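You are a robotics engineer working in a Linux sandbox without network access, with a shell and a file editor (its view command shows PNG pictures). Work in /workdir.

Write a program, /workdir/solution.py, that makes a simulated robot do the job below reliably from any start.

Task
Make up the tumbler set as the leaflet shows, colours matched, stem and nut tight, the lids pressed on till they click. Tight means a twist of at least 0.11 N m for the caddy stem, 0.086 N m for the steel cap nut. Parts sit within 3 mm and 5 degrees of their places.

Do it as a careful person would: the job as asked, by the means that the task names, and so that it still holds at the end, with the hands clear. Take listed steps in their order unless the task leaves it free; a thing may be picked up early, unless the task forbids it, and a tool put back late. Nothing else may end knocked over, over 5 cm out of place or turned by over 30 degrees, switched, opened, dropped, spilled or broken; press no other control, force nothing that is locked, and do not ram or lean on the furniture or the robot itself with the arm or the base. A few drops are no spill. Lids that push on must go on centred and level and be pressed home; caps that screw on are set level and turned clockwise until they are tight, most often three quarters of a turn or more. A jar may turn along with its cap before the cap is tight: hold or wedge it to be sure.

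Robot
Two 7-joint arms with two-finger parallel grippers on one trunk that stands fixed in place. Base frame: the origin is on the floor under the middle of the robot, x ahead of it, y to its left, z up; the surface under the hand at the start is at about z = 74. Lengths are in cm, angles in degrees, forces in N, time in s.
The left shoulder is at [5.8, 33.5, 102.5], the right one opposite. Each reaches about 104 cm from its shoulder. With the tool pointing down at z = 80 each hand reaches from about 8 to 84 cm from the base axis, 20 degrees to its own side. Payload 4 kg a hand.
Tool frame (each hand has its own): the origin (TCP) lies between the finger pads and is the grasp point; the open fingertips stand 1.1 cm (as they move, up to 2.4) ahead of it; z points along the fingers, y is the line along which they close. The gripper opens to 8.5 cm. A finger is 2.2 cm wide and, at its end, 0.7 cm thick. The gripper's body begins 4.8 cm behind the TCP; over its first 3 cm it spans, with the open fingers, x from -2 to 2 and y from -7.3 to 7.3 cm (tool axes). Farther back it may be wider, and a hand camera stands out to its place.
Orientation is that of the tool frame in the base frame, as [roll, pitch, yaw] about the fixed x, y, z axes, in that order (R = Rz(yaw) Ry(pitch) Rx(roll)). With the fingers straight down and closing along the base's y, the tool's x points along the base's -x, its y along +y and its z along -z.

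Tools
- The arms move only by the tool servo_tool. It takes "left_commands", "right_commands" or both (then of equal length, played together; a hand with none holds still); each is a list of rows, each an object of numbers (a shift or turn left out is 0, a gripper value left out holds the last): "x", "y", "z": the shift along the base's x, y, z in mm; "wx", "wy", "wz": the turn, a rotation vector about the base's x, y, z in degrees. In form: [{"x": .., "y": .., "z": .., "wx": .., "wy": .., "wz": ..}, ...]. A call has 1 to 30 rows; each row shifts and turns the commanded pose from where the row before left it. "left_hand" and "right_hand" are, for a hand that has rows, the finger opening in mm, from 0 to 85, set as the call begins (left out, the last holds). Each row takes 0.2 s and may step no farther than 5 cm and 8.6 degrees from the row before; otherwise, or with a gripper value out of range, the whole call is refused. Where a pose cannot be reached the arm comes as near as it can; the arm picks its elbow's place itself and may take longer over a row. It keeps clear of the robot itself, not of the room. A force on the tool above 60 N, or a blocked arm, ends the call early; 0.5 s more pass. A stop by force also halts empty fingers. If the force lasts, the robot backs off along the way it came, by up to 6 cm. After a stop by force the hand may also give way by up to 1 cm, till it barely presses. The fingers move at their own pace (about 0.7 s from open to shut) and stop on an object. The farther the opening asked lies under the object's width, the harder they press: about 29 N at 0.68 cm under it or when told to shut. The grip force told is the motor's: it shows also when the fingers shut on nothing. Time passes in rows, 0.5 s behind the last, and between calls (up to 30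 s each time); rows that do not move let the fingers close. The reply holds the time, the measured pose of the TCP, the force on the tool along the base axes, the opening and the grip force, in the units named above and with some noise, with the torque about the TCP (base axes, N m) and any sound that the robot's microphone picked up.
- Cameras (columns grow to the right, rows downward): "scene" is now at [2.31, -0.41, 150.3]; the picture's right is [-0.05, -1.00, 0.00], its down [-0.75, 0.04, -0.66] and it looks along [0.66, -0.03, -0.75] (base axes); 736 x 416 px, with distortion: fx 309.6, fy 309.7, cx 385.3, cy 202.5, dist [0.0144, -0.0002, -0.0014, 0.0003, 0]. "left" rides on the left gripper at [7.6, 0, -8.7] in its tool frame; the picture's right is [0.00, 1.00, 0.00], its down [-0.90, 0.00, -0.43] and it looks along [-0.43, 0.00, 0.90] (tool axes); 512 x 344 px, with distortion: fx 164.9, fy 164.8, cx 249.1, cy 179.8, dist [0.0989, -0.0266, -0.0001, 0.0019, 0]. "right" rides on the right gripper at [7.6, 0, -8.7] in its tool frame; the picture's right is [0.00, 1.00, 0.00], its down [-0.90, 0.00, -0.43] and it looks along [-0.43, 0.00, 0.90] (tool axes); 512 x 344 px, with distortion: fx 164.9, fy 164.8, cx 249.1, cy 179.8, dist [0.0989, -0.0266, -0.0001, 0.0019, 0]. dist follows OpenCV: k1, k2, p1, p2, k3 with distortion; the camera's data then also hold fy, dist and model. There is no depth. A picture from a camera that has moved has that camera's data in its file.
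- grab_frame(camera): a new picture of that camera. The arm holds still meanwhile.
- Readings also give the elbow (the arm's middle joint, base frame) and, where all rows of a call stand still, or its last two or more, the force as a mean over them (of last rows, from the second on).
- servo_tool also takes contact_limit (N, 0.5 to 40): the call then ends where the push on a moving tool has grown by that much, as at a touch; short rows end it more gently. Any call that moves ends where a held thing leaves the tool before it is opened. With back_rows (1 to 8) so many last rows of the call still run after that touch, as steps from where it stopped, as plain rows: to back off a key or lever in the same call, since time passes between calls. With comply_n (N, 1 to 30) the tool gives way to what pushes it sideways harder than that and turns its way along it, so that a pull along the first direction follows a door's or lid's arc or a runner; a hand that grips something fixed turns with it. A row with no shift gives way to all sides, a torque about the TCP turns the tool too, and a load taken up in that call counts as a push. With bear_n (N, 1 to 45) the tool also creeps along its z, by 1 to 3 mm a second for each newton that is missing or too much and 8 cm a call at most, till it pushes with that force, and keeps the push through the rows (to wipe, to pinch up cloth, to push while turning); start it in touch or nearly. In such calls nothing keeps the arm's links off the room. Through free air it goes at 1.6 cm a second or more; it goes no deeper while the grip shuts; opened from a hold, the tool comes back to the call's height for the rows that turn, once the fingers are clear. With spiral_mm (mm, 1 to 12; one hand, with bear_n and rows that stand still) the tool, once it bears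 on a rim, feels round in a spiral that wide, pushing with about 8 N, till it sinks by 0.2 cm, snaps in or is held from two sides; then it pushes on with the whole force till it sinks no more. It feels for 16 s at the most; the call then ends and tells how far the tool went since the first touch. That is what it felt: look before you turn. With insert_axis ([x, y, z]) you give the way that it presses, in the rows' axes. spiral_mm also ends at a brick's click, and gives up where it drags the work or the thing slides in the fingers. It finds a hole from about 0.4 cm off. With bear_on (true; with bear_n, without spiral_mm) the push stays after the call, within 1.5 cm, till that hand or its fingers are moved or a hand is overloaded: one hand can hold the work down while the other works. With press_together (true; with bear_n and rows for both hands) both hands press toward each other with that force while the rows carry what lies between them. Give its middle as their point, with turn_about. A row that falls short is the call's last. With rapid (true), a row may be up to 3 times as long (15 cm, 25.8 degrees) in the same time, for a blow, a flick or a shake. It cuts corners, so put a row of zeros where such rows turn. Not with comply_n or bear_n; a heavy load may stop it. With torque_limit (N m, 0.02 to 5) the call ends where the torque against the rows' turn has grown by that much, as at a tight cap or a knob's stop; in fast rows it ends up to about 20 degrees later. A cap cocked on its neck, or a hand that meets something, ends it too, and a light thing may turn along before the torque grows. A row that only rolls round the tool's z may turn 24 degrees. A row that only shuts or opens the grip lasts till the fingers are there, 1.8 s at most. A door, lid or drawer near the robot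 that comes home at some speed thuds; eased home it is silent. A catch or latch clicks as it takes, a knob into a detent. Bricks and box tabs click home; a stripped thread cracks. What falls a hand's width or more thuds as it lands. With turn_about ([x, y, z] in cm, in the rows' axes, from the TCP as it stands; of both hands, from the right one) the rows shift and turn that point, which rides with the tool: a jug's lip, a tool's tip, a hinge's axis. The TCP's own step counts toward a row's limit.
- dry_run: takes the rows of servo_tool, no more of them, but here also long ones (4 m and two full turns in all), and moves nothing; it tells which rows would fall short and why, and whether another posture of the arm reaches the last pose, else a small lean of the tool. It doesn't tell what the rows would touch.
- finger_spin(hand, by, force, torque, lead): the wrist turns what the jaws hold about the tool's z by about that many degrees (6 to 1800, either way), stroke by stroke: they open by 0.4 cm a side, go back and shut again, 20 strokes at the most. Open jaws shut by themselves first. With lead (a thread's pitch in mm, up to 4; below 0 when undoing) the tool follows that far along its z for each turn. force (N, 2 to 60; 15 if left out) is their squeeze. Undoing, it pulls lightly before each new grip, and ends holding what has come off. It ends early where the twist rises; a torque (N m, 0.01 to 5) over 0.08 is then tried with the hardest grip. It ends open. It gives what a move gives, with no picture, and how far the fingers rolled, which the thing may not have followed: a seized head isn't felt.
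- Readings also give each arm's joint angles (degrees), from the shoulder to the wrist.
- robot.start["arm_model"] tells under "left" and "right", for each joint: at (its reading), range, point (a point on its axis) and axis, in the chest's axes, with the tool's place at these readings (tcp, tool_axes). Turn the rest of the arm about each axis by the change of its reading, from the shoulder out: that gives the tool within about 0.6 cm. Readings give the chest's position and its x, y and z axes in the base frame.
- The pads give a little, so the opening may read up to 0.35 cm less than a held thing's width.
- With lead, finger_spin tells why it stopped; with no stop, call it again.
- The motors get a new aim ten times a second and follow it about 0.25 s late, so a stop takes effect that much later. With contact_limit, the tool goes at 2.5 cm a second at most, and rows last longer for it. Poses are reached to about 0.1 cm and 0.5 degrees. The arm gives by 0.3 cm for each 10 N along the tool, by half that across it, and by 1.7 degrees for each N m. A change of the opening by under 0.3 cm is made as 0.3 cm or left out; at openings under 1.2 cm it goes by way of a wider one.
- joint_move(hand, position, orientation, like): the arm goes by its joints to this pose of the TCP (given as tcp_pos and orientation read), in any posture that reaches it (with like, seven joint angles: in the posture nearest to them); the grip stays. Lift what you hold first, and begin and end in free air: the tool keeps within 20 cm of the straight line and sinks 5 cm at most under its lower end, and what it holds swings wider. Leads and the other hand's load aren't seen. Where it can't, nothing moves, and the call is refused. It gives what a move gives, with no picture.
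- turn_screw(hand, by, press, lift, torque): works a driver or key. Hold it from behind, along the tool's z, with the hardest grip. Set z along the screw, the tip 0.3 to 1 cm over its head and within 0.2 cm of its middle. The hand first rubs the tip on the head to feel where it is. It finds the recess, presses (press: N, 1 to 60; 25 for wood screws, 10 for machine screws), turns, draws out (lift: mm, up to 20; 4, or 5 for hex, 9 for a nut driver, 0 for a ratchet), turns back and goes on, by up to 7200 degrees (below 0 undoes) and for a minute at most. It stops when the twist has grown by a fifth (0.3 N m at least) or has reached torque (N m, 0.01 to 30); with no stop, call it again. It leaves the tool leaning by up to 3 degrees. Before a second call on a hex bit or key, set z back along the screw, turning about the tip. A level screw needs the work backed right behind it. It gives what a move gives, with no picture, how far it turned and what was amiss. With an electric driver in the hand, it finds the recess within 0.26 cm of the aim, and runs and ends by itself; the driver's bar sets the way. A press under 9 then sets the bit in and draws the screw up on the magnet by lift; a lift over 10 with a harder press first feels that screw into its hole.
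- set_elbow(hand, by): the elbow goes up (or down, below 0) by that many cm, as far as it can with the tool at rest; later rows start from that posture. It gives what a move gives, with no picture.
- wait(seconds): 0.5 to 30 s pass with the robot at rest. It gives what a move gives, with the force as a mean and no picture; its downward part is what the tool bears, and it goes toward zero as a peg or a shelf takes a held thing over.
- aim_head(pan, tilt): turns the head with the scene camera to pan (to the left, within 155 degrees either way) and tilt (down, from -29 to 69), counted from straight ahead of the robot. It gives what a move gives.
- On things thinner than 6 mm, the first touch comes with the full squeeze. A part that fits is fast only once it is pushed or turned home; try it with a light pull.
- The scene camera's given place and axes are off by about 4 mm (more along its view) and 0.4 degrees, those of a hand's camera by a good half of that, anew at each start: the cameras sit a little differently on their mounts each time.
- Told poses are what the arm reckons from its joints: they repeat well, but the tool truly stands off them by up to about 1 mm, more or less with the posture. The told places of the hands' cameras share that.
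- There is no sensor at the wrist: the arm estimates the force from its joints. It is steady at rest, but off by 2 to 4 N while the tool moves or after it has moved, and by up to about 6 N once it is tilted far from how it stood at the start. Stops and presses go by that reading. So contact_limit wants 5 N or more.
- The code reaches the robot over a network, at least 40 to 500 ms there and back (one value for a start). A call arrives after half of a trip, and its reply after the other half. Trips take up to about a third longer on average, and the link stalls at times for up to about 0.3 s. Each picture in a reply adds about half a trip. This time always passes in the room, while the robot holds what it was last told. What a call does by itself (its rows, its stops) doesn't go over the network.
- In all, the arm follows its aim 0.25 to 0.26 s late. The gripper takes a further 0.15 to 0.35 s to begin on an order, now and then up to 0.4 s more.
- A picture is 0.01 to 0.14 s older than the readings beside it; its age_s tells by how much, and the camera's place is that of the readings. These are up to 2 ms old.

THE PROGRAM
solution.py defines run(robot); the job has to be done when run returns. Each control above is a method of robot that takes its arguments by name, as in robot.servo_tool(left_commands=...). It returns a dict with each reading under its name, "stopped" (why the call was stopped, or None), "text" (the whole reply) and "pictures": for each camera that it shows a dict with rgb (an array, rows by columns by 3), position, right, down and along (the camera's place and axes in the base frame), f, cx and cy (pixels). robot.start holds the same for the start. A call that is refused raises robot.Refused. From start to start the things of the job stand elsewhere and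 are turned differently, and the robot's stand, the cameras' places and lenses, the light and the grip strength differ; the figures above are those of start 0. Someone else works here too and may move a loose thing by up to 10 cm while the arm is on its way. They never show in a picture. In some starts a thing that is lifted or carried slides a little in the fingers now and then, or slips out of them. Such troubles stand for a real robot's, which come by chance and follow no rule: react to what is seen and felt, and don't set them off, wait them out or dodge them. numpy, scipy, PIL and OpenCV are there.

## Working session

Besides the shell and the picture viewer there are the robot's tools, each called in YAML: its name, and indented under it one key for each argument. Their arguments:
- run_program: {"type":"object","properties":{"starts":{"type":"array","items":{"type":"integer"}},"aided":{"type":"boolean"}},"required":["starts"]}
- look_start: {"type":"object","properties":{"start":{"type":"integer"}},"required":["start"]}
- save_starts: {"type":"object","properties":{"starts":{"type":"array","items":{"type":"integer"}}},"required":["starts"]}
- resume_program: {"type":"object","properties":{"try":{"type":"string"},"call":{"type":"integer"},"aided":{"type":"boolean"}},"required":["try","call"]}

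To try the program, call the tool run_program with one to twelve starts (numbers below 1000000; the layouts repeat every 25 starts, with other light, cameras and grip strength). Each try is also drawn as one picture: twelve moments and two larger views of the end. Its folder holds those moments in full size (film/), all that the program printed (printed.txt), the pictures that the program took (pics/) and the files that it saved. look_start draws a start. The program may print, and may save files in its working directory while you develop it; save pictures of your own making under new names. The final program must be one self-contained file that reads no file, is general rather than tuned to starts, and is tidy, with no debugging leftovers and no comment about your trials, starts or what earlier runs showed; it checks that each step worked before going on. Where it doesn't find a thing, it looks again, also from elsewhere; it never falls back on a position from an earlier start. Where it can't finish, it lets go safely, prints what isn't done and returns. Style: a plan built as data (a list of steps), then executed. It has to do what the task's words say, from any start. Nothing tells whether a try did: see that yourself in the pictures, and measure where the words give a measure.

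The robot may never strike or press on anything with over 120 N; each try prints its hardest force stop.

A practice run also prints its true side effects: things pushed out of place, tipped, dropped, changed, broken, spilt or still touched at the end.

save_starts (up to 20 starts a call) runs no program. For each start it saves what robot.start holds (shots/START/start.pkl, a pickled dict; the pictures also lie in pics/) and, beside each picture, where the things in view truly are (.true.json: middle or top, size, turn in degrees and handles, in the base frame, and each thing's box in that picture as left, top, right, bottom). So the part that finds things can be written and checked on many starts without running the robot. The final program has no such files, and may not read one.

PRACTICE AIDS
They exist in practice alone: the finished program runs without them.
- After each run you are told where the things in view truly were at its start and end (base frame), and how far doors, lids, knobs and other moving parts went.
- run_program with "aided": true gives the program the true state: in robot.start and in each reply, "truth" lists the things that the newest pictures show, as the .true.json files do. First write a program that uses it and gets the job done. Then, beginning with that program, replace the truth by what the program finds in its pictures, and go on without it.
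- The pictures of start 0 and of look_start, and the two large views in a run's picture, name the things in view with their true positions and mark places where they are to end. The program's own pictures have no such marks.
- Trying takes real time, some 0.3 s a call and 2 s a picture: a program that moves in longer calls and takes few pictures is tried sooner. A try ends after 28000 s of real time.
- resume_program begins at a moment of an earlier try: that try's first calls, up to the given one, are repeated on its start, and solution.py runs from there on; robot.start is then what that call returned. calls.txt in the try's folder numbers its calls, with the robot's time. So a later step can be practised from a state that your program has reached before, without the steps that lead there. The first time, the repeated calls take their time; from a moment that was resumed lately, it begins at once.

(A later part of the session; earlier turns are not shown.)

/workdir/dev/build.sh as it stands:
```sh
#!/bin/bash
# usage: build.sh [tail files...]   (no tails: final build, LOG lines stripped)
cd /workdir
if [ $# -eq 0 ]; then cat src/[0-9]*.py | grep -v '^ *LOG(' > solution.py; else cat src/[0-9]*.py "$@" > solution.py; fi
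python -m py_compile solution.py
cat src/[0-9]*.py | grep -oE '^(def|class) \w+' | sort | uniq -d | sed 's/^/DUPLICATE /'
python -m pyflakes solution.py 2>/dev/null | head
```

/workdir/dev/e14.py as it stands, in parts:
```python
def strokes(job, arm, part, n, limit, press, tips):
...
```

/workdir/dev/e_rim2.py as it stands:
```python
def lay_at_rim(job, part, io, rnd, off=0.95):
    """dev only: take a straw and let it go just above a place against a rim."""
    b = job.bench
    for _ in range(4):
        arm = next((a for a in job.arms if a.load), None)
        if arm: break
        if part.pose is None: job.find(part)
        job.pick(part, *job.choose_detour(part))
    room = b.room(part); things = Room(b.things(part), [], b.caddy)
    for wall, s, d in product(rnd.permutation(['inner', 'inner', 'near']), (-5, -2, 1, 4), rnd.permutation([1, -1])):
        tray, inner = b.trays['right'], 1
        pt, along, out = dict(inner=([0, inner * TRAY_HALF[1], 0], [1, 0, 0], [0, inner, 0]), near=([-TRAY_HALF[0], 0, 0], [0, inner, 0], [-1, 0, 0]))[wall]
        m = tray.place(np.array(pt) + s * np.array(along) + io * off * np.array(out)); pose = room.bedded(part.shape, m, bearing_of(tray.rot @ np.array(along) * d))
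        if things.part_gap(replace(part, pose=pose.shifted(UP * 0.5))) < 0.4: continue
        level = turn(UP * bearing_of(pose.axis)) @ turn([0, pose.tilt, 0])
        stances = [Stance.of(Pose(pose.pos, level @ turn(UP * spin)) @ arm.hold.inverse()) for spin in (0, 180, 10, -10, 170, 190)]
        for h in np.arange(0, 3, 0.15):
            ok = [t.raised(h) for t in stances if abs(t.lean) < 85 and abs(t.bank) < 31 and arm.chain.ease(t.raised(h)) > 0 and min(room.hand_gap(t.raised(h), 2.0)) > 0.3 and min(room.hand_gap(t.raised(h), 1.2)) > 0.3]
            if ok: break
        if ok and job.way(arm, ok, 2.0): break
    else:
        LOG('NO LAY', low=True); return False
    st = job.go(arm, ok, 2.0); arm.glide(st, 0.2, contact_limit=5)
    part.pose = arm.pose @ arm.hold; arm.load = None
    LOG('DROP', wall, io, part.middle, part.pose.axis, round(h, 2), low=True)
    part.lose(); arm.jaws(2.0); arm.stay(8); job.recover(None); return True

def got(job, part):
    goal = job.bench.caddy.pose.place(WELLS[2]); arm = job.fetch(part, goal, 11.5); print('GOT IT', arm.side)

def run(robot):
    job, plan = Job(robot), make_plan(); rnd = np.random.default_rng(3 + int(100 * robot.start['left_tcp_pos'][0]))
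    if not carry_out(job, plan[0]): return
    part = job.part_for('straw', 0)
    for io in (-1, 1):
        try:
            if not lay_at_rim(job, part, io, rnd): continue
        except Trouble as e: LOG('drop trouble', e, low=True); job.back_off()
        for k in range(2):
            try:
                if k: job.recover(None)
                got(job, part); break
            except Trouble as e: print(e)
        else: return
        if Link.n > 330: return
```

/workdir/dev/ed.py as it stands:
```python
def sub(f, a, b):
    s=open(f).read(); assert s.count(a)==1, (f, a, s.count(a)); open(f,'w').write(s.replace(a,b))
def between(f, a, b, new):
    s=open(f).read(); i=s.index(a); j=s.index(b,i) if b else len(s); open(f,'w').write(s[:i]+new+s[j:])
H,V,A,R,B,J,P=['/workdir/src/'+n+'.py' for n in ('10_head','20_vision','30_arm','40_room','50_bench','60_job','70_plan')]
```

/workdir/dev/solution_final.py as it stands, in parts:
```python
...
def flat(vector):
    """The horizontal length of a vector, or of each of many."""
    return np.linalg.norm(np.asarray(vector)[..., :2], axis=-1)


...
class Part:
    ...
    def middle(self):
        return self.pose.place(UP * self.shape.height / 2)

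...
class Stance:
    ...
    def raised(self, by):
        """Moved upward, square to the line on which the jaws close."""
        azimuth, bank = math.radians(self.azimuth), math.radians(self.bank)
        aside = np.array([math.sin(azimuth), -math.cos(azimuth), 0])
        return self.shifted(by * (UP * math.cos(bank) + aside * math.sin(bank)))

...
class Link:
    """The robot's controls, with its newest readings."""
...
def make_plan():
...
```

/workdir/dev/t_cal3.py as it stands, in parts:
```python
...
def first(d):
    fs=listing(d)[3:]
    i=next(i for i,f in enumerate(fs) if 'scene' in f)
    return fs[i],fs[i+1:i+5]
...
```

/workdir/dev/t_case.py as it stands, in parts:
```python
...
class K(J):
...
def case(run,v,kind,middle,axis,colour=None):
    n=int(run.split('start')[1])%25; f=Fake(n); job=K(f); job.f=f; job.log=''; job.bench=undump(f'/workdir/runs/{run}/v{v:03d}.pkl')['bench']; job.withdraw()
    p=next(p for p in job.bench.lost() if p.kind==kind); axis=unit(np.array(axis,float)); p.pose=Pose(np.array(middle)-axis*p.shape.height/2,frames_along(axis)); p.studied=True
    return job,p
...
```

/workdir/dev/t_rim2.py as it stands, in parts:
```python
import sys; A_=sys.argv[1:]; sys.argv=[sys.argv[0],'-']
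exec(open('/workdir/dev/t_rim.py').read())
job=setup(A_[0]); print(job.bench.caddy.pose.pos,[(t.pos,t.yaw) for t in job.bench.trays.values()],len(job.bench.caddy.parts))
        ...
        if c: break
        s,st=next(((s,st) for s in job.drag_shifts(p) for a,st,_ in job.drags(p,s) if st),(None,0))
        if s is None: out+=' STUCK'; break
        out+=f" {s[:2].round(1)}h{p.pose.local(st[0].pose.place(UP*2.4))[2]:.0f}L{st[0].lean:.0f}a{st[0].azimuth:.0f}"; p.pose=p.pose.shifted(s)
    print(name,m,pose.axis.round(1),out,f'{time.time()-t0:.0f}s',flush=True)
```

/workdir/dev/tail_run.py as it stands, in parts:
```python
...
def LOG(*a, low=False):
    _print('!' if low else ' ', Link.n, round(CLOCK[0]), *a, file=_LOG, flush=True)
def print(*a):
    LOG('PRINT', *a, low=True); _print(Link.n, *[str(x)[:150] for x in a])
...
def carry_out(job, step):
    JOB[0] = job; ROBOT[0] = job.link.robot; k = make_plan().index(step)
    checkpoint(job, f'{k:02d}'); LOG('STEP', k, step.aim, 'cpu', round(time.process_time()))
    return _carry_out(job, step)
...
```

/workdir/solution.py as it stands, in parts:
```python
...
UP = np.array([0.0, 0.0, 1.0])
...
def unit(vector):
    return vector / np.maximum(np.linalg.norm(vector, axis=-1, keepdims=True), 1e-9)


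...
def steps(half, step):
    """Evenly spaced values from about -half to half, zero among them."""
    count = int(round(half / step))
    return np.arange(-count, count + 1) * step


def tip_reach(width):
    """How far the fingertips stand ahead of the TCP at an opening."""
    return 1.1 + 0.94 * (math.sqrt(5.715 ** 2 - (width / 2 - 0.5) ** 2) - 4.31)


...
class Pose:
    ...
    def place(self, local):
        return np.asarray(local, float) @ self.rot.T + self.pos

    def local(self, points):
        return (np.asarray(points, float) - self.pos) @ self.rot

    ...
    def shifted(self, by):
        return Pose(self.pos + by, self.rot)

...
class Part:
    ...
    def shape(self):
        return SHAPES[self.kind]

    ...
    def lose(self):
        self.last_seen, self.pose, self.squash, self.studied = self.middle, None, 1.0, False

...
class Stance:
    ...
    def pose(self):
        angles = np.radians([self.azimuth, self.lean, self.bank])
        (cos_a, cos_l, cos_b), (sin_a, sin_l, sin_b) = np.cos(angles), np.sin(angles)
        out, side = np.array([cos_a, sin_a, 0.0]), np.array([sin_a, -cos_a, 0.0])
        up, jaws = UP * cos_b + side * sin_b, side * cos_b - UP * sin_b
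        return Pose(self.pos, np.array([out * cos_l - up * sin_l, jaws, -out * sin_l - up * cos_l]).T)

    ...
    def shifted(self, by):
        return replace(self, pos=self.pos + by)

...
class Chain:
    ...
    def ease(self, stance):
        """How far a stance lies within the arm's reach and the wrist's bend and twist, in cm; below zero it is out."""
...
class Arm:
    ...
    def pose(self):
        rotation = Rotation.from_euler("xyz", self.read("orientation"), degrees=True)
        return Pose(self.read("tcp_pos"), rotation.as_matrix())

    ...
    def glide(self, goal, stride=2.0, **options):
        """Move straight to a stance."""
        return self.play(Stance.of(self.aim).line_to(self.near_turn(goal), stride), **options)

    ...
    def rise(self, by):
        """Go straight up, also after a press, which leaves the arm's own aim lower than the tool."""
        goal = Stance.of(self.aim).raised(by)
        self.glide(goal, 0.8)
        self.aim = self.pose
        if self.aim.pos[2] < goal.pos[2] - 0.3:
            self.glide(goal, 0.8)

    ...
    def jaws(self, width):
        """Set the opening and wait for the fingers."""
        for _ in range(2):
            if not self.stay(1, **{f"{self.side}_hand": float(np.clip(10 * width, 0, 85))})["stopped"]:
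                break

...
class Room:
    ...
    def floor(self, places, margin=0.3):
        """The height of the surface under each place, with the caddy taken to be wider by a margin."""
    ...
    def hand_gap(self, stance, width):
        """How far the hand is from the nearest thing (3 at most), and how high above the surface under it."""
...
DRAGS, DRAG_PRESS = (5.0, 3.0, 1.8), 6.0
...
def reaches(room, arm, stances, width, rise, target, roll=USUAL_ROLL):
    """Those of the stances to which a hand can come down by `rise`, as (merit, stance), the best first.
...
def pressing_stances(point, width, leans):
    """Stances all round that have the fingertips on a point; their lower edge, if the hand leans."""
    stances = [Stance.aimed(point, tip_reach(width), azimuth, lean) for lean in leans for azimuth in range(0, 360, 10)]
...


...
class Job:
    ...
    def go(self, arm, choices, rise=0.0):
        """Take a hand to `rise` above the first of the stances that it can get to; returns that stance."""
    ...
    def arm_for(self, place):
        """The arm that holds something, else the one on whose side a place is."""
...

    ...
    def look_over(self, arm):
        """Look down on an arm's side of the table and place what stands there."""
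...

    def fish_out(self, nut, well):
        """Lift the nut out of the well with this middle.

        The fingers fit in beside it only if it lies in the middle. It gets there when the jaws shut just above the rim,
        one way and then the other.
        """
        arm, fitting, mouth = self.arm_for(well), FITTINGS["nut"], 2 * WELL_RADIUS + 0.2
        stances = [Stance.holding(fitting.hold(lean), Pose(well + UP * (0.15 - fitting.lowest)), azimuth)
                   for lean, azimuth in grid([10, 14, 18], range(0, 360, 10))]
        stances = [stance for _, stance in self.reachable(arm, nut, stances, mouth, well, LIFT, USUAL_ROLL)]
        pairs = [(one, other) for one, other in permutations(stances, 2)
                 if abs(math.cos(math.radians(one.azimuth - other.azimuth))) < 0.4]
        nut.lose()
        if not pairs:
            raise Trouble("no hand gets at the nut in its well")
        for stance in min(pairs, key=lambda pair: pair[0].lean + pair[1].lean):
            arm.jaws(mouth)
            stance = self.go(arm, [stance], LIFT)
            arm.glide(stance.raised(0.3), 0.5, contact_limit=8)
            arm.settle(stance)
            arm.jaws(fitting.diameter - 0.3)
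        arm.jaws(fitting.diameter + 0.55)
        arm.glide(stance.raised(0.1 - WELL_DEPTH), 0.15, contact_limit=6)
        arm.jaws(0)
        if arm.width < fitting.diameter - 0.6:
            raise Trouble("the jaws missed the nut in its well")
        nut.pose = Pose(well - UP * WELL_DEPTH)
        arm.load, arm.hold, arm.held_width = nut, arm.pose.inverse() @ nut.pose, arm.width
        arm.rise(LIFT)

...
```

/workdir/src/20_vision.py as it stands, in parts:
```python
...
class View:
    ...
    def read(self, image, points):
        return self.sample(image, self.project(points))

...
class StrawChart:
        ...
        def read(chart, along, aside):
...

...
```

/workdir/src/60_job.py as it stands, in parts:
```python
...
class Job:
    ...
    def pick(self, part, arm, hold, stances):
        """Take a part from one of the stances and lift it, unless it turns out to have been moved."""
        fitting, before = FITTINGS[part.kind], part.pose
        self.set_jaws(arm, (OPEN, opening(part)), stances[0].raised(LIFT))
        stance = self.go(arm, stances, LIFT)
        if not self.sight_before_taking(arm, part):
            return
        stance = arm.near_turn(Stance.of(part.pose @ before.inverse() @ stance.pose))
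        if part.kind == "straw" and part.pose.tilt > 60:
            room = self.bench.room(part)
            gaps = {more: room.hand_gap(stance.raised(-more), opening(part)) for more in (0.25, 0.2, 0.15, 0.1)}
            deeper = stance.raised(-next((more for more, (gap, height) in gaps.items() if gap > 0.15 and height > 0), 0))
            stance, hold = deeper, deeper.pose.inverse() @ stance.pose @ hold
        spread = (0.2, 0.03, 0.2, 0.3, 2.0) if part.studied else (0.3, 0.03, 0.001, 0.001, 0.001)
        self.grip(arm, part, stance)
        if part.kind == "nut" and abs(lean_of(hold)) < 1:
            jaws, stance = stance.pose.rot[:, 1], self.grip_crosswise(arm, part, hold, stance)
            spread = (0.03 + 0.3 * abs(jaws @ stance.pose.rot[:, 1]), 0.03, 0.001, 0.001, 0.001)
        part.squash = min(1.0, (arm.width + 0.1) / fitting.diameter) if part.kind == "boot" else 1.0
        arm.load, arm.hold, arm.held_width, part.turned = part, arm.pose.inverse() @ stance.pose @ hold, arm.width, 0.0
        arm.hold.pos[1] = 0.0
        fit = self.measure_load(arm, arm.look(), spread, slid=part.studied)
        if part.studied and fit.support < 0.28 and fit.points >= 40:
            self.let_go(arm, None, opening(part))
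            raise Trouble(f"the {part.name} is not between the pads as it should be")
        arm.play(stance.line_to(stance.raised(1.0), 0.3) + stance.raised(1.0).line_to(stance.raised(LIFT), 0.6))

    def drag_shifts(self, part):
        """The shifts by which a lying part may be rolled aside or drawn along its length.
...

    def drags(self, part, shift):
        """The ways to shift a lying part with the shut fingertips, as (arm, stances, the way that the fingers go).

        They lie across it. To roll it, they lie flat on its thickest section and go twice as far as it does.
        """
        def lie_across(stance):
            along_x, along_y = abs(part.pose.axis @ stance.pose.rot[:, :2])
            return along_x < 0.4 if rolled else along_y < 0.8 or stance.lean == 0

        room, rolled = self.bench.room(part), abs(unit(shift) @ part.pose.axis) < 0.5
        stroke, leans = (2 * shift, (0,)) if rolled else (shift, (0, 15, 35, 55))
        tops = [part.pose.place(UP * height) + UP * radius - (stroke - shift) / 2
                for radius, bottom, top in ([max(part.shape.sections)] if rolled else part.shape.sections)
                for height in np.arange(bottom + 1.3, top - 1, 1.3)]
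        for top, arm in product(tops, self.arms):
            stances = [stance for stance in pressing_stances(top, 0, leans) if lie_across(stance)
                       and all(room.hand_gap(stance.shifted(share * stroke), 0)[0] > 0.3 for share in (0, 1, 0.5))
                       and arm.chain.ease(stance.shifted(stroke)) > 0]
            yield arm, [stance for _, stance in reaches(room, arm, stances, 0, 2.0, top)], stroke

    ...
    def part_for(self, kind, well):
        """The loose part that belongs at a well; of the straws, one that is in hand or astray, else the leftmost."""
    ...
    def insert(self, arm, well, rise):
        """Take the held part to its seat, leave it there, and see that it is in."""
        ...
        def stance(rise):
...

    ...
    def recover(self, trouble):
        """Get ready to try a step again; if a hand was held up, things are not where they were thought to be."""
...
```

```bash
cd /workdir && cat > /tmp/e.py <<'E'
import sys; sys.path.insert(0,'/workdir/dev')
from ed import *
sub(J,'''            deeper = stance.raised(-next((more for more, (gap, height) in gaps.items() if gap > 0.15 and height > 0), 0))
''','''            depth = next((more for more, (gap, height) in gaps.items() if gap > 0.15 and height > 0.03), 0.0)
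            deeper = stance.raised(-depth)
''')
sub(J,'''        for top, arm in product(tops, self.arms):''','''        for top, arm in product(sorted(tops, key=lambda top: flat(top - part.middle)), self.arms):''')
sub(J,'''        They lie across it. To roll it, they lie flat on its thickest section and go twice as far as it does.
''','''        They lie across it, if possible near its middle. To roll it, they lie flat on its thickest section and go twice
        as far as it does.
''')
s=open('/workdir/dev/e_rim2.py').read()
s=s[:s.index('def run(robot)')]+'''class Enough(Exception): pass
_find = Job.find
def _bounded(job, *a):
    if Link.n > 235: raise Enough()
    return _find(job, *a)
Job.find = _bounded
def run(robot):
    job, plan = Job(robot), make_plan(); rnd = np.random.default_rng(3 + int(100 * robot.start['left_tcp_pos'][0]))
    if not carry_out(job, plan[0]): return
    part = job.part_for('straw', 0)
    try:
        for io in ((1,) if job.bench.trays['right'].pos[1] > -28.2 else (-1, 1)):
            try:
                if not lay_at_rim(job, part, io, rnd): continue
            except Trouble as e: LOG('drop trouble', e, low=True)
            for k in range(3):
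                try:
                    job.recover(None); got(job, part); break
                except Trouble as e: print(e)
            else: return
            if Link.n > 175: return
    except Enough: print('enough')
'''
s=s.replace("rnd.permutation(['inner', 'inner', 'near'])","['inner', 'near']")
open('/workdir/dev/e_rim2.py','w').write(s)
E
python /tmp/e.py; bash dev/build.sh; python dev/lint.py; bash dev/build.sh dev/tail_run.py dev/e_rim2.py
```

```text
unused run
2983 lines; over 120: 0 over 125: 0 max 120
[]
```

run_program:
  starts: [160,174]
  aided: true

```text
start 160: the program ran to its end; ended at 707 s after 271 calls; force stops 0; side effects: none; picture: runs/079_start160/film.png
truly, at the start (base frame, cm): tumbler caddy middle [66.1, -1.1, 75.6], turned -93.0 degrees; teal silicone boot middle [61.3, 40.4, 75.9], turned -36.0 degrees; teal tumbler middle [68.4, 25.5, 79.3], turned -90.0 degrees; steel straw middle [75.1, -18.0, 81.7], turned -90.0 degrees; orange silicone boot middle [52.1, 33.6, 75.9], turned -19.0 degrees; orange tumbler middle [83.5, 25.7, 78.7], turned -106.0 degrees; steel straw middle [75.1, -23.2, 81.7], turned -90.0 degrees; green silicone boot middle [60.9, 22.5, 75.9], turned -90.0 degrees; green tumbler middle [59.7, 31.9, 79.3], turned -167.0 degrees; steel straw middle [75.1, -28.4, 81.7], turned -90.0 degrees; purple silicone boot middle [53.4, 22.5, 75.9], turned -90.0 degrees; purple tumbler middle [69.5, 40.0, 79.3], turned -56.0 degrees; steel straw middle [75.1, -33.6, 81.7], turned -90.0 degrees; round caddy grip middle [58.3, -26.2, 75.5], turned -177.0 degrees; teal tumbler lid middle [68.8, -19.9, 75.4], turned -34.0 degrees; orange tumbler lid middle [61.2, -19.5, 75.4], turned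 114.0 degrees
truly, at the end (base frame, cm): tumbler caddy middle [58.0, -1.1, 75.6], turned -93.0 degrees; teal silicone boot middle [61.3, 40.4, 75.9], turned -36.0 degrees; teal tumbler middle [68.4, 25.5, 79.3], turned -90.0 degrees; steel straw middle [68.1, -15.5, 75.1], turned 91.0 degrees; orange silicone boot middle [52.1, 33.6, 75.9], turned -19.0 degrees; orange tumbler middle [83.5, 25.7, 78.7], turned -106.0 degrees; steel straw middle [75.4, -23.2, 81.7], turned -90.0 degrees; green silicone boot middle [60.9, 22.5, 75.9], turned -90.0 degrees; green tumbler middle [59.7, 31.9, 79.3], turned -167.0 degrees; steel straw middle [75.3, -28.4, 81.7], turned -90.0 degrees; purple silicone boot middle [53.4, 22.5, 75.9], turned -90.0 degrees; purple tumbler middle [69.5, 40.0, 79.3], turned -56.0 degrees; steel straw middle [75.3, -33.6, 81.7], turned -90.0 degrees; round caddy grip middle [58.6, -26.1, 75.5], turned -178.0 degrees; teal tumbler lid middle [69.1, -19.9, 75.4], turned -34.0 degrees; orange tumbler lid middle [61.5, -19.4, 75.4], turned 114.0 degrees
271 enough

start 174: the program ran to its end; ended at 736 s after 272 calls; force stops 0; side effects: none; picture: runs/079_start174/film.png
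truly, at the start (base frame, cm): tumbler caddy middle [66.4, -1.3, 75.6], turned -85.0 degrees; teal silicone boot middle [60.1, 31.0, 75.9], turned 160.0 degrees; teal tumbler middle [68.4, 25.5, 79.3], turned -90.0 degrees; steel straw middle [76.0, -16.6, 81.7], turned -90.0 degrees; orange silicone boot middle [52.5, 37.1, 75.9], turned 101.0 degrees; orange tumbler middle [82.5, 25.6, 78.7], turned 33.0 degrees; steel straw middle [76.0, -21.8, 81.7], turned -90.0 degrees; green silicone boot middle [60.9, 22.5, 75.9], turned -90.0 degrees; green tumbler middle [68.4, 36.5, 79.3], turned -90.0 degrees; steel straw middle [76.0, -27.0, 81.7], turned -90.0 degrees; purple silicone boot middle [53.4, 22.5, 75.9], turned -90.0 degrees; purple tumbler middle [74.8, 33.0, 79.3], turned -179.0 degrees; steel straw middle [75.9, -32.2, 81.7], turned -90.0 degrees; round caddy grip middle [70.1, -30.1, 75.5], turned 116.0 degrees; teal tumbler lid middle [60.9, -35.7, 75.4], turned 53.0 degrees; orange tumbler lid middle [70.3, -16.3, 75.4], turned -6.0 degrees
truly, at the end (base frame, cm): tumbler caddy middle [58.0, -1.3, 75.6], turned -85.0 degrees; teal silicone boot middle [60.1, 31.0, 75.9], turned 160.0 degrees; teal tumbler middle [68.4, 25.5, 79.3], turned -90.0 degrees; steel straw middle [57.2, -12.3, 74.5], turned 89.0 degrees; orange silicone boot middle [52.5, 37.1, 75.9], turned 101.0 degrees; orange tumbler middle [82.5, 25.6, 78.7], turned 33.0 degrees; steel straw middle [76.0, -21.8, 81.7], turned -90.0 degrees; green silicone boot middle [60.9, 22.5, 75.9], turned -90.0 degrees; green tumbler middle [68.4, 36.5, 79.3], turned -90.0 degrees; steel straw middle [75.9, -27.0, 81.7], turned -90.0 degrees; purple silicone boot middle [53.4, 22.5, 75.9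], turned -90.0 degrees; purple tumbler middle [74.8, 33.0, 79.3], turned -179.0 degrees; steel straw middle [75.9, -32.2, 81.7], turned -90.0 degrees; round caddy grip middle [70.0, -30.1, 75.5], turned 116.0 degrees; teal tumbler lid middle [60.9, -35.8, 75.4], turned 53.0 degrees; orange tumbler lid middle [70.3, -16.3, 75.4], turned -6.0 degrees
272 enough
```

```bash
cd /workdir && cp dev/solution_074.py solution.py; for d in $(ls -td runs/* | head -2); do echo "## $d"; grep 'study straw\|truth.* 8[0-9]$\|truth.* 9[0-9]$\|drag straw\|bear_n.: 6\|DROP\|NO LAY\|PRINT\|grip straw\|put down\|trouble' $d/log.txt | grep -v "study.* 3$" | sed 's/  */ /g; s/{.*}//; s/study straw \[[^]]*\]/study/' | cut -c1-110; done
```

```text
## runs/079_start160
 58 106 grip straw left [ 73.74 -17.02 83.93 145.16 39.41 0.23] 0.8 41.0
! 66 128 DROP inner -1 [ 65.48 -15.58 76.04] [-1. 0.01 0.01] 0.9
! 101 200 study [ 65.52 -15.64 75.12] [-1. -0.05 0.02] 0.76 736 6
! 101 200 truth [65.5, -15.9, 75.1] 89
! 109 247 drag straw left [ 65.83 -15.33 78.07 129.69 34.8 0.16] [ 4.99 0.25 -0. ]
 110 251 . servo l  [70.65, -15.26, 78.01] F [-3.5, -0.3, 5.9] w 0.0 33.3 
! 140 316 study [ 67.63 -15.72 75.12] [-1. -0.06 0.02] 0.75 734 6
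! 140 316 truth [67.6, -16.0, 75.1] 89
! 147 360 drag straw left [ 67.7 -15.62 78.02 169.79 35. 0.16] [ 3. 0.17 -0. ]
 148 362 . servo l  [70.6, -15.53, 77.97] F [-5.2, -0.6, 6.7] w 0.0 33.0 
! 177 422 study [ 69.57 -15.32 75.12] [-1. -0.01 0.02] 1.0 746 6
! 177 422 truth [69.6, -15.5, 75.1] 89
! 185 466 drag straw left [ 69.88 -15.04 78.06 130.21 35.4 0.41] [ 3. 0.02 -0. ]
 186 468 . servo l  [72.83, -15.07, 78.02] F [-3.1, 0.0, 5.2] w 0.0 33.1 
! 216 533 study [ 71.26 -15.33 75.12] [-1. -0. 0.02] 0.98 711 6
! 216 533 truth [71.2, -15.6, 75.1] 89
! 224 576 drag straw left [ 71.52 -15.05 78.06 140.09 34.8 0.16] [-5. -0.02 0. ]
 225 580 . servo l  [66.83, -14.98, 78.04] F [2.8, 0.8, 5.6] w 0.0 32.9 
! 258 650 study [ 67.07 -15.31 75.12] [-1. -0.01 0.02] 0.84 757 6
! 258 650 truth [67.1, -15.6, 75.1] 89
! 265 692 drag straw left [ 67.27 -15.23 78.01 159.94 35.1 0.08] [ 5. 0.04 -0. ]
 266 696 . servo l  [72.13, -15.31, 77.92] F [-2.9, -0.1, 7.3] w 0.0 31.1 
! 271 707 PRINT enough
## runs/079_start174
 61 122 grip straw left [ 74.69 -15.73 83.92 145.95 39.74 0.21] 0.8 34.6
! 68 144 DROP inner 1 [ 60.23 -12.49 75.94] [-1. 0. 0.01] 1.35
! 103 220 study [ 60.36 -12.19 74.52] [-1. 0.05 0.02] 0.82 753 6
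! 103 220 truth [60.3, -12.2, 74.5] 89
! 110 266 drag straw left [ 61.48 -12.16 77.46 -170.1 14.8 0. ] [-4.99 0.23 0. ]
 111 270 . servo l  [56.81, -12.01, 77.45] F [3.1, -0.2, 5.0] w 0.0 25.3 
! 142 339 study [ 59.34 -12.26 74.52] [-1. 0.05 0.02] 0.83 759 6
! 142 339 truth [59.3, -12.3, 74.5] 89
! 149 382 drag straw left [ 60.45 -12.16 77.45 -160.27 14.9 -0.48] [-4.99 0.24 0. ]
 150 386 . servo l  [55.82, -11.92, 77.49] F [2.6, 0.7, 5.7] w 0.0 24.5 
! 182 456 study [ 58.82 -12.26 74.52] [-1. 0.05 0.02] 0.82 762 6
! 182 456 truth [58.7, -12.3, 74.5] 89
! 188 499 drag straw left [ 59.69 -12.26 77.46 -149.87 15.2 -0.1 ] [-4.99 0.24 0. ]
 189 503 . servo l  [55.08, -12.08, 77.51] F [3.6, 0.3, 5.7] w 0.0 27.9 
! 221 573 study [ 57.75 -12.27 74.52] [-1. 0.04 0.02] 0.79 767 6
! 221 573 truth [57.7, -12.3, 74.5] 89
! 227 612 drag straw left [ 58.62 -12.27 77.45 -160.22 15.1 -0.29] [-3. 0.13 0. ]
 228 614 . servo l  [56.01, -12.13, 77.46] F [4.0, 0.8, 5.6] w 0.0 25.1 
! 259 683 study [ 57.7 -12.35 74.52] [-1. 0.06 0.02] 0.71 744 6
! 259 683 truth [57.6, -12.3, 74.5] 89
! 265 719 drag straw left [ 58.67 -12.25 77.45 -150.13 15.3 0.1 ] [-3. 0.17 0. ]
 266 722 . servo l  [56.03, -12.06, 77.46] F [3.6, 0.1, 6.3] w 0.0 28.2 
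! 272 735 PRINT enough
```

```bash
cd /workdir && cat > /tmp/e.py <<'E'
import sys; sys.path.insert(0,'/workdir/dev')
from ed import *
between(J,'    def drags(self, part, shift):','    def fish_out(','''    def strokes(self, arm, part, stances, stroke):
        """Those of the stances from which a shut hand can make a stroke at a part, the best first."""
        room = self.bench.room(part)
        stances = [stance for stance in stances if arm.chain.ease(stance.shifted(stroke)) > 0
                   and all(room.hand_gap(stance.shifted(share * stroke), 0)[0] > 0.3 for share in (0, 1, 0.5))]
        return [stance for _, stance in reaches(room, arm, stances, 0, 2.0, part.middle)]

    def pushes(self, part, shift):
        """The ways to shift a lying part lengthwise with the shut fingers behind it: (arm, stances, stroke, press)."""
        def meets_end(stance):
            core = stance.shifted(3 * way).pose.local(end + way * np.arange(0, 3, 0.2)[:, None])
            met = (abs(core[:, 0]) < 1.0) & (abs(core[:, 1]) < 0.6) & (core[:, 2] < tip_reach(0))
            return abs(way @ stance.pose.rot[:, :2]).min() < 0.3 and met.any() and room.hand_gap(stance, 0)[0] > 0.4

        room, way = self.bench.room(), unit(shift)
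        if abs(way @ part.pose.axis) > 0.5:
            radius, bottom, top = part.shape.sections[0 if way @ part.pose.axis > 0 else -1]
            end = part.pose.place(UP * (bottom if way @ part.pose.axis > 0 else top))
            points = end - 1.8 * way + np.cross(UP, way) * steps(0.9, 0.45)[:, None]
            points[:, 2] = np.maximum(room.floor(points), end[2] - radius) + 0.15
            stances = [stance for point in points for stance in pressing_stances(point, 0, (0, 15, -15))
                       if meets_end(stance)]
            for arm in self.arms:
                yield arm, self.strokes(arm, part, stances, shift + way), shift + way, 0.0

    def drags(self, part, shift):
        """The ways to shift a lying part with the shut fingertips on it: (arm, stances, stroke, press).

        They lie across it, if possible near its middle. To roll it, they lie flat on its thickest section and go twice
        as far as it does.
        """
        def lie_across(stance):
            along_x, along_y = abs(part.pose.axis @ stance.pose.rot[:, :2])
            return along_x < 0.4 if rolled else along_y < 0.8 or stance.lean == 0

        rolled = abs(unit(shift) @ part.pose.axis) < 0.5
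        stroke, leans = (2 * shift, (0,)) if rolled else (shift, (0, 15, 35, 55))
        tops = [part.pose.place(UP * height) + UP * radius - (stroke - shift) / 2
                for radius, bottom, top in ([max(part.shape.sections)] if rolled else part.shape.sections)
                for height in ([(bottom + top) / 2] if rolled else np.arange(bottom + 0.7, top - 0.5, 1.25))]
        for top, arm in product(sorted(tops, key=lambda top: flat(top - part.middle)), self.arms):
            stances = filter(lie_across, pressing_stances(top, 0, leans))
            yield arm, self.strokes(arm, part, stances, stroke), stroke, DRAG_PRESS

    def drag_out(self, part):
        """Shift a slender part out of a narrow place, after which it has to be found again; returns whether it can."""
        for shift in self.drag_shifts(part):
            for arm, stances, stroke, press in (way for ways in (self.pushes, self.drags) for way in ways(part, shift)):
                if stances:
                    arm.jaws(0)
                if self.way(arm, stances, 2.0):
                    arm.glide(self.go(arm, stances, 2.0).raised(-0.6 if press else 0.0), 0.15, contact_limit=5)
                    LOG("drag", part.name, arm.side, arm.stance.values, shift, press, low=True)
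                    feel = dict(bear_n=press, insert_axis=[0, 0, -1]) if press else dict(contact_limit=8)
                    arm.glide(arm.stance.shifted(stroke), 0.3, **feel)
                    part.pose = part.pose.shifted(shift)
                    part.lose()
                    arm.rise(2.0)
                    self.look_over(self.arm_for(part.last_seen))  # the tray may have been pushed along
                    return True
        return False

''')
s=open('/workdir/dev/e_rim2.py').read()
s=s.replace("((1,) if job.bench.trays['right'].pos[1] > -28.2 else (-1, 1))","(1,)").replace("Link.n > 235","Link.n > 200")
open('/workdir/dev/e_rim2.py','w').write(s)
s=open('/workdir/dev/t_rim2.py').read()
s=s.replace("s,st=next(((s,st) for s in job.drag_shifts(p) for a,st,_ in job.drags(p,s) if st),(None,0))","s,st,pr=next(((s,st,pr) for s in job.drag_shifts(p) for w in (job.pushes,job.drags) for a,st,_,pr in w(p,s) if st),(None,0,0))").replace('a{st[0].azimuth:.0f}"','a{st[0].azimuth:.0f}p{pr:.0f}g{job.bench.room(p).hand_gap(st[0],0)[0]:.2f}"')
open('/workdir/dev/t_rim2.py','w').write(s)
E
python /tmp/e.py; bash dev/build.sh; python dev/lint.py; cp dev/solution_074.py solution.py
export OMP_NUM_THREADS=1 OPENBLAS_NUM_THREADS=1; timeout 62 python dev/t_rim2.py 066_start160 right 1 > /tmp/a0 2>&1 & timeout 62 python dev/t_rim2.py 066_start174 "right near" 0 > /tmp/a1 2>&1; wait; cat /tmp/a0 /tmp/a1
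```

```text
unused run
3007 lines; over 120: 0 over 125: 0 max 120
[]
[57.67 -1.22 76.2 ] [(array([64.4 , 28.8 , 75.25]), 0.0), (array([ 64.4 , -28.8 ,  75.25]), 0.0)] 15
right inner out s-5 d-1 [ 59.4  -13.7   74.53] [-1. -0.  0.]  [-5. -0.]h-2L15a260p0g0.49 [-3. -0.]h-2L15a280p0g0.49 29s
[58.08 -1.17 76.2 ] [(array([64.4 , 28.8 , 75.25]), 0.0), (array([ 65.6 , -27.6 ,  75.25]), 0.0)] 15
right near out s-5 d1 [ 49.5  -32.6   74.53] [0. 1. 0.]  [-0. -5.]h16L0a180p0g0.70 [-0. -3.]h16L0a180p0g0.70 29s
```

```bash
cd /workdir && bash dev/build.sh dev/tail_run.py dev/e_rim2.py
```

```text
(no output)
```

run_program:
  starts: [174,114]
  aided: true

```text
start 174: the program ran to its end; ended at 483 s after 189 calls; force stops 0; side effects: tb straw1 is still touched; picture: runs/080_start174/film.png
truly, at the start (base frame, cm): tumbler caddy middle [66.4, -1.3, 75.6], turned -85.0 degrees; teal silicone boot middle [60.1, 31.0, 75.9], turned 160.0 degrees; teal tumbler middle [68.4, 25.5, 79.3], turned -90.0 degrees; steel straw middle [76.0, -16.6, 81.7], turned -90.0 degrees; orange silicone boot middle [52.5, 37.1, 75.9], turned 101.0 degrees; orange tumbler middle [82.5, 25.6, 78.7], turned 33.0 degrees; steel straw middle [76.0, -21.8, 81.7], turned -90.0 degrees; green silicone boot middle [60.9, 22.5, 75.9], turned -90.0 degrees; green tumbler middle [68.4, 36.5, 79.3], turned -90.0 degrees; steel straw middle [76.0, -27.0, 81.7], turned -90.0 degrees; purple silicone boot middle [53.4, 22.5, 75.9], turned -90.0 degrees; purple tumbler middle [74.8, 33.0, 79.3], turned -179.0 degrees; steel straw middle [75.9, -32.2, 81.7], turned -90.0 degrees; round caddy grip middle [70.1, -30.1, 75.5], turned 116.0 degrees; teal tumbler lid middle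 [60.9, -35.7, 75.4], turned 53.0 degrees; orange tumbler lid middle [70.3, -16.3, 75.4], turned -6.0 degrees
truly, at the end (base frame, cm): tumbler caddy middle [58.1, -1.3, 75.6], turned -85.0 degrees; teal silicone boot middle [60.1, 31.0, 75.9], turned 160.0 degrees; teal tumbler middle [68.4, 25.5, 79.3], turned -90.0 degrees; steel straw middle [54.4, -11.5, 78.6], turned -97.0 degrees; orange tumbler middle [82.5, 25.6, 78.7], turned 33.0 degrees; steel straw middle [76.0, -21.8, 81.7], turned -90.0 degrees; green silicone boot middle [60.9, 22.5, 75.9], turned -90.0 degrees; steel straw middle [76.0, -27.0, 81.7], turned -90.0 degrees; purple silicone boot middle [53.4, 22.5, 75.9], turned -90.0 degrees; steel straw middle [75.9, -32.2, 81.7], turned -90.0 degrees; round caddy grip middle [70.1, -30.1, 75.5], turned 116.0 degrees; teal tumbler lid middle [60.9, -35.8, 75.4], turned 53.0 degrees; orange tumbler lid middle [70.3, -16.3, 75.4], turned -6.0 degrees; green tumbler lid middle [54.3, -16.8, 75.4], turned -153.0 degrees; purple tumbler lid middle [59.4, -24.6, 75.4], turned -110.0 degrees; caddy stem middle [75.9, -38.1, 83.5], turned -90.0 degrees
189 GOT IT left

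start 114: the program ran to its end; ended at 481 s after 206 calls; force stops 0; side effects: none; picture: runs/080_start114/film.png
truly, at the start (base frame, cm): tumbler caddy middle [67.6, -10.0, 75.6], turned -90.0 degrees; teal silicone boot middle [60.9, 23.5, 75.9], turned -90.0 degrees; teal tumbler middle [68.4, 15.5, 79.3], turned -90.0 degrees; steel straw middle [74.9, -28.6, 81.7], turned -94.0 degrees; orange silicone boot middle [53.1, 28.7, 75.9], turned -118.0 degrees; orange tumbler middle [83.5, 15.4, 78.7], turned 101.0 degrees; steel straw middle [74.6, -33.8, 81.7], turned -94.0 degrees; green silicone boot middle [60.9, 12.5, 75.9], turned -90.0 degrees; green tumbler middle [67.1, 26.3, 79.3], turned -79.0 degrees; steel straw middle [74.2, -38.9, 81.7], turned -94.0 degrees; purple silicone boot middle [53.9, 11.7, 75.9], turned 112.0 degrees; purple tumbler middle [76.1, 26.5, 79.3], turned -90.0 degrees; steel straw middle [73.9, -44.1, 81.7], turned -94.0 degrees; round caddy grip middle [67.0, -49.3, 75.5], turned 7.0 degrees; teal tumbler lid middle [64.2, -41.1, 75.4], turned -86.0 degrees; orange tumbler lid middle [61.8, -29.2, 75.4], turned -94.0 degrees
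truly, at the end (base frame, cm): tumbler caddy middle [57.8, -10.0, 75.6], turned -90.0 degrees; teal silicone boot middle [60.9, 23.5, 75.9], turned -90.0 degrees; teal tumbler middle [68.4, 15.5, 79.3], turned -90.0 degrees; steel straw middle [46.1, -42.7, 74.5], turned -5.0 degrees; orange silicone boot middle [53.1, 28.7, 75.9], turned -118.0 degrees; orange tumbler middle [83.5, 15.4, 78.7], turned 101.0 degrees; steel straw middle [73.0, -35.4, 81.7], turned -86.0 degrees; green silicone boot middle [60.9, 12.5, 75.9], turned -90.0 degrees; green tumbler middle [67.1, 26.3, 79.3], turned -79.0 degrees; steel straw middle [73.4, -40.6, 81.7], turned -86.0 degrees; purple silicone boot middle [53.9, 11.7, 75.9], turned 112.0 degrees; purple tumbler middle [76.1, 26.5, 79.3], turned -90.0 degrees; steel straw middle [73.7, -45.8, 81.7], turned -86.0 degrees; round caddy grip middle [67.5, -51.8, 75.5], turned 14.0 degrees; teal tumbler lid middle [63.7, -44.0, 75.4], turned -79.0 degrees; orange tumbler lid middle [59.8, -32.5, 75.4], turned -86.0 degrees
116 the jaws missed the straw
166 neither hand can take the straw
206 enough
```

```bash
cd /workdir && cp dev/solution_074.py solution.py; for d in $(ls -td runs/* | head -2); do echo "## $d"; grep 'study straw\|truth.* 8[0-9]$\|truth.* 9[0-9]$\|drag straw\|bear_n.: 6\|contact_limit.: 8\|DROP\|NO LAY\|PRINT\|grip straw\|put down\|trouble' $d/log.txt | grep -v "study.* 3$" | sed 's/  */ /g; s/{.*}//; s/study straw \[[^]]*\]/study/' | cut -c1-125; done
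```

```text
## runs/080_start114
 27 47 . servo r  [63.29, -9.97, 77.61] F [0.7, 1.0, 0.9] w 5.3 0.1 
 61 114 grip straw right [ 73.35 -28.15 83.85 164.15 41.85 -0.18] 0.82 28.5
! 68 129 DROP near 1 [ 46.99 -42.82 75.8 ] [-0.06 -1. 0.01] 1.35
! 102 193 study [ 47.58 -42.7 75.2 ] [-0.07 -0.99 -0.08] 0.73 754 6
! 102 193 truth [47.2, -42.7, 74.5] 89
! 116 233 grip straw left [ 46.19 -39.16 77.33 -96.82 -14.53 29.89] 0.0 21.0
! 116 233 PRINT the jaws missed the straw
! 147 295 study [ 47.71 -42.73 74.52] [-0.06 -1. 0.02] 0.64 764 6
! 147 295 truth [47.2, -42.7, 74.5] 89
! 162 355 put down purple lid [54. 19.97 74.6 ] 0 [ 54. 19.94 77.48 -150. 0.26 0. ]
! 166 364 PRINT neither hand can take the straw
! 196 440 study [ 47.63 -42.67 75.01] [-0.07 -1. -0.02] 0.65 765 6
! 196 440 truth [47.2, -42.7, 74.5] 89
! 200 469 drag straw right [ 47.79 -40.84 77.67 89.8 35. -0. ] [-0.33 -4.99 -0. ] 6.0
 201 473 . servo r  [47.39, -46.0, 77.7] F [-1.0, 2.6, 5.6] w 0.0 23.1 
! 206 481 PRINT enough
## runs/080_start174
 28 53 . servo r  [61.98, -1.64, 77.63] F [0.0, -0.7, 1.9] w 5.32 0.1 
 61 122 grip straw left [ 74.51 -15.62 83.93 146.15 39.41 0.28] 0.8 34.8
! 68 144 DROP inner 1 [ 60.63 -12.47 75.94] [-1. 0. 0.01] 1.35
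! 100 215 study [ 60.8 -11.24 74.52] [-1. 0.08 0.02] 0.67 688 6
! 100 215 truth [60.7, -11.3, 74.5] 89
! 105 259 drag straw left [ 70.16 -11.5 76.77 -180. 15.2 -0. ] [-4.98 0.39 0. ] 0.0
 106 264 . servo l  [64.22, -11.1, 76.82] F [1.5, 0.6, -1.0] w 0.0 27.6 
! 138 333 study [ 56.87 -11.5 74.52] [-1. 0.08 0.02] 0.73 680 6
! 138 333 truth [56.8, -11.5, 74.5] 89
! 144 371 drag straw left [ 66.13 -11.85 76.77 -179.95 15.1 -0.19] [-2.99 0.25 0. ] 0.0
 145 375 . servo l  [62.08, -11.56, 76.77] F [0.2, 1.1, -0.8] w 0.0 28.1 
! 173 439 study [ 54.4 -11.46 74.52] [-0.99 0.11 0.02] 0.84 723 6
! 173 439 truth [54.3, -11.5, 74.5] 89
! 187 480 grip straw left [ 46.77 -10.66 76.46 -6.38 -48.81 -0. ] 1.12 34.5
! 189 483 PRINT GOT IT left
```

```bash
cd /workdir && cat > /tmp/e.py <<'E'
import sys; sys.path.insert(0,'/workdir/dev')
from ed import *
between(J,'    def pushes(self, part, shift):','    def drags(','''    def pushes(self, part, shift):
        """The ways to shift a lying part lengthwise with the shut fingers behind it: (arm, stances, stroke, press).

        They stand to one side if something is near; farther, if there is no room otherwise.
        """
        def meets_end(stance):
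            core = stance.shifted(3 * way).pose.local(end + way * np.arange(0, 3, 0.2)[:, None])
            met = (abs(core[:, 0]) < aside + 0.1) & (abs(core[:, 1]) < aside - 0.3) & (core[:, 2] < tip_reach(0))
            return abs(way @ stance.pose.rot[:, :2]).min() < 0.3 and met.any() and room.hand_gap(stance, 0)[0] > 0.4

        room, way = self.bench.room(), unit(shift)
        radius, bottom, top = part.shape.sections[0 if way @ part.pose.axis > 0 else -1]
        end = part.pose.place(UP * (bottom if way @ part.pose.axis > 0 else top))
        for aside in (0.9, 1.3) if abs(way @ part.pose.axis) > 0.5 else ():
            points = end - 1.8 * way + np.cross(UP, way) * np.linspace(-aside, aside, 5)[:, None]
            points[:, 2] = np.maximum(room.floor(points), end[2] - radius) + 0.15
            stances = [stance for point in points for stance in pressing_stances(point, 0, (0, 15, -15))
                       if meets_end(stance)]
            for arm in self.arms:
                yield arm, self.strokes(arm, part, stances, shift + way), shift + way, 0.0

''')
sub(J,'''        rolled = abs(unit(shift) @ part.pose.axis) < 0.5
''','''        room, rolled = self.bench.room(part), abs(unit(shift) @ part.pose.axis) < 0.5
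''')
sub(J,'''        for top, arm in product(sorted(tops, key''','''        tops = [top for top in tops if rolled or np.linalg.norm(room.points - top, axis=1).min() > 0.9]
        for top, arm in product(sorted(tops, key''')
sub(J,'''        They lie across it, if possible near its middle. To roll it, they lie flat on its thickest section and go twice
        as far as it does.
''','''        They lie across it, if possible near its middle, and not so near a rim that they might drag the tray. To roll
        the part, they lie flat on its thickest section and go twice as far as it does.
''')
E
python /tmp/e.py; bash dev/build.sh; python dev/lint.py
cat > /tmp/t.py <<'E'
import sys; K_=int(sys.argv[1]); sys.argv=sys.argv[:1]
exec(open('/workdir/dev/t_case.py').read())
K.look_over=lambda s,a:None
def LOG(*a,low=False):
    if a[0]=='drag': print('   ',*a)
for c in [[('080_start114',147,'straw',[47.71,-42.73,74.52],[-0.06,-1,0.02]),('080_start114',196,'straw',[47.63,-42.67,75.01],[-0.07,-1,-0.02]),('078_start174',102,'straw',[50.97,-32.62,75.12],[.04,1,.02])],
          [('076_start141',864,'straw',[61.86,-17.74,74.44],[-1,0.06,0.04]),('078_start110',190,'straw',[59.31,-13.82,74.43],[-1,0.01,0.04])]][K_]:
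    job,p=case(*c); job.f.gripw=0; t=time.time(); print(c[:2],job.drag_out(p),round(time.time()-t),flush=True)
E
export OMP_NUM_THREADS=1 OPENBLAS_NUM_THREADS=1; timeout 90 python /tmp/t.py 0 > /tmp/a0 2>&1 & timeout 90 python /tmp/t.py 1 > /tmp/a1 2>&1; wait; cat /tmp/a0 /tmp/a1; diff dev/solution_074.py solution.py | grep -c '^[<>]'
```

```text
unused run
3011 lines; over 120: 0 over 125: 0 max 120
[]
('080_start114', 147) True 4
('080_start114', 196) True 4
('078_start174', 102) True 3
('076_start141', 864) True 14
('078_start110', 190) True 8
158
```

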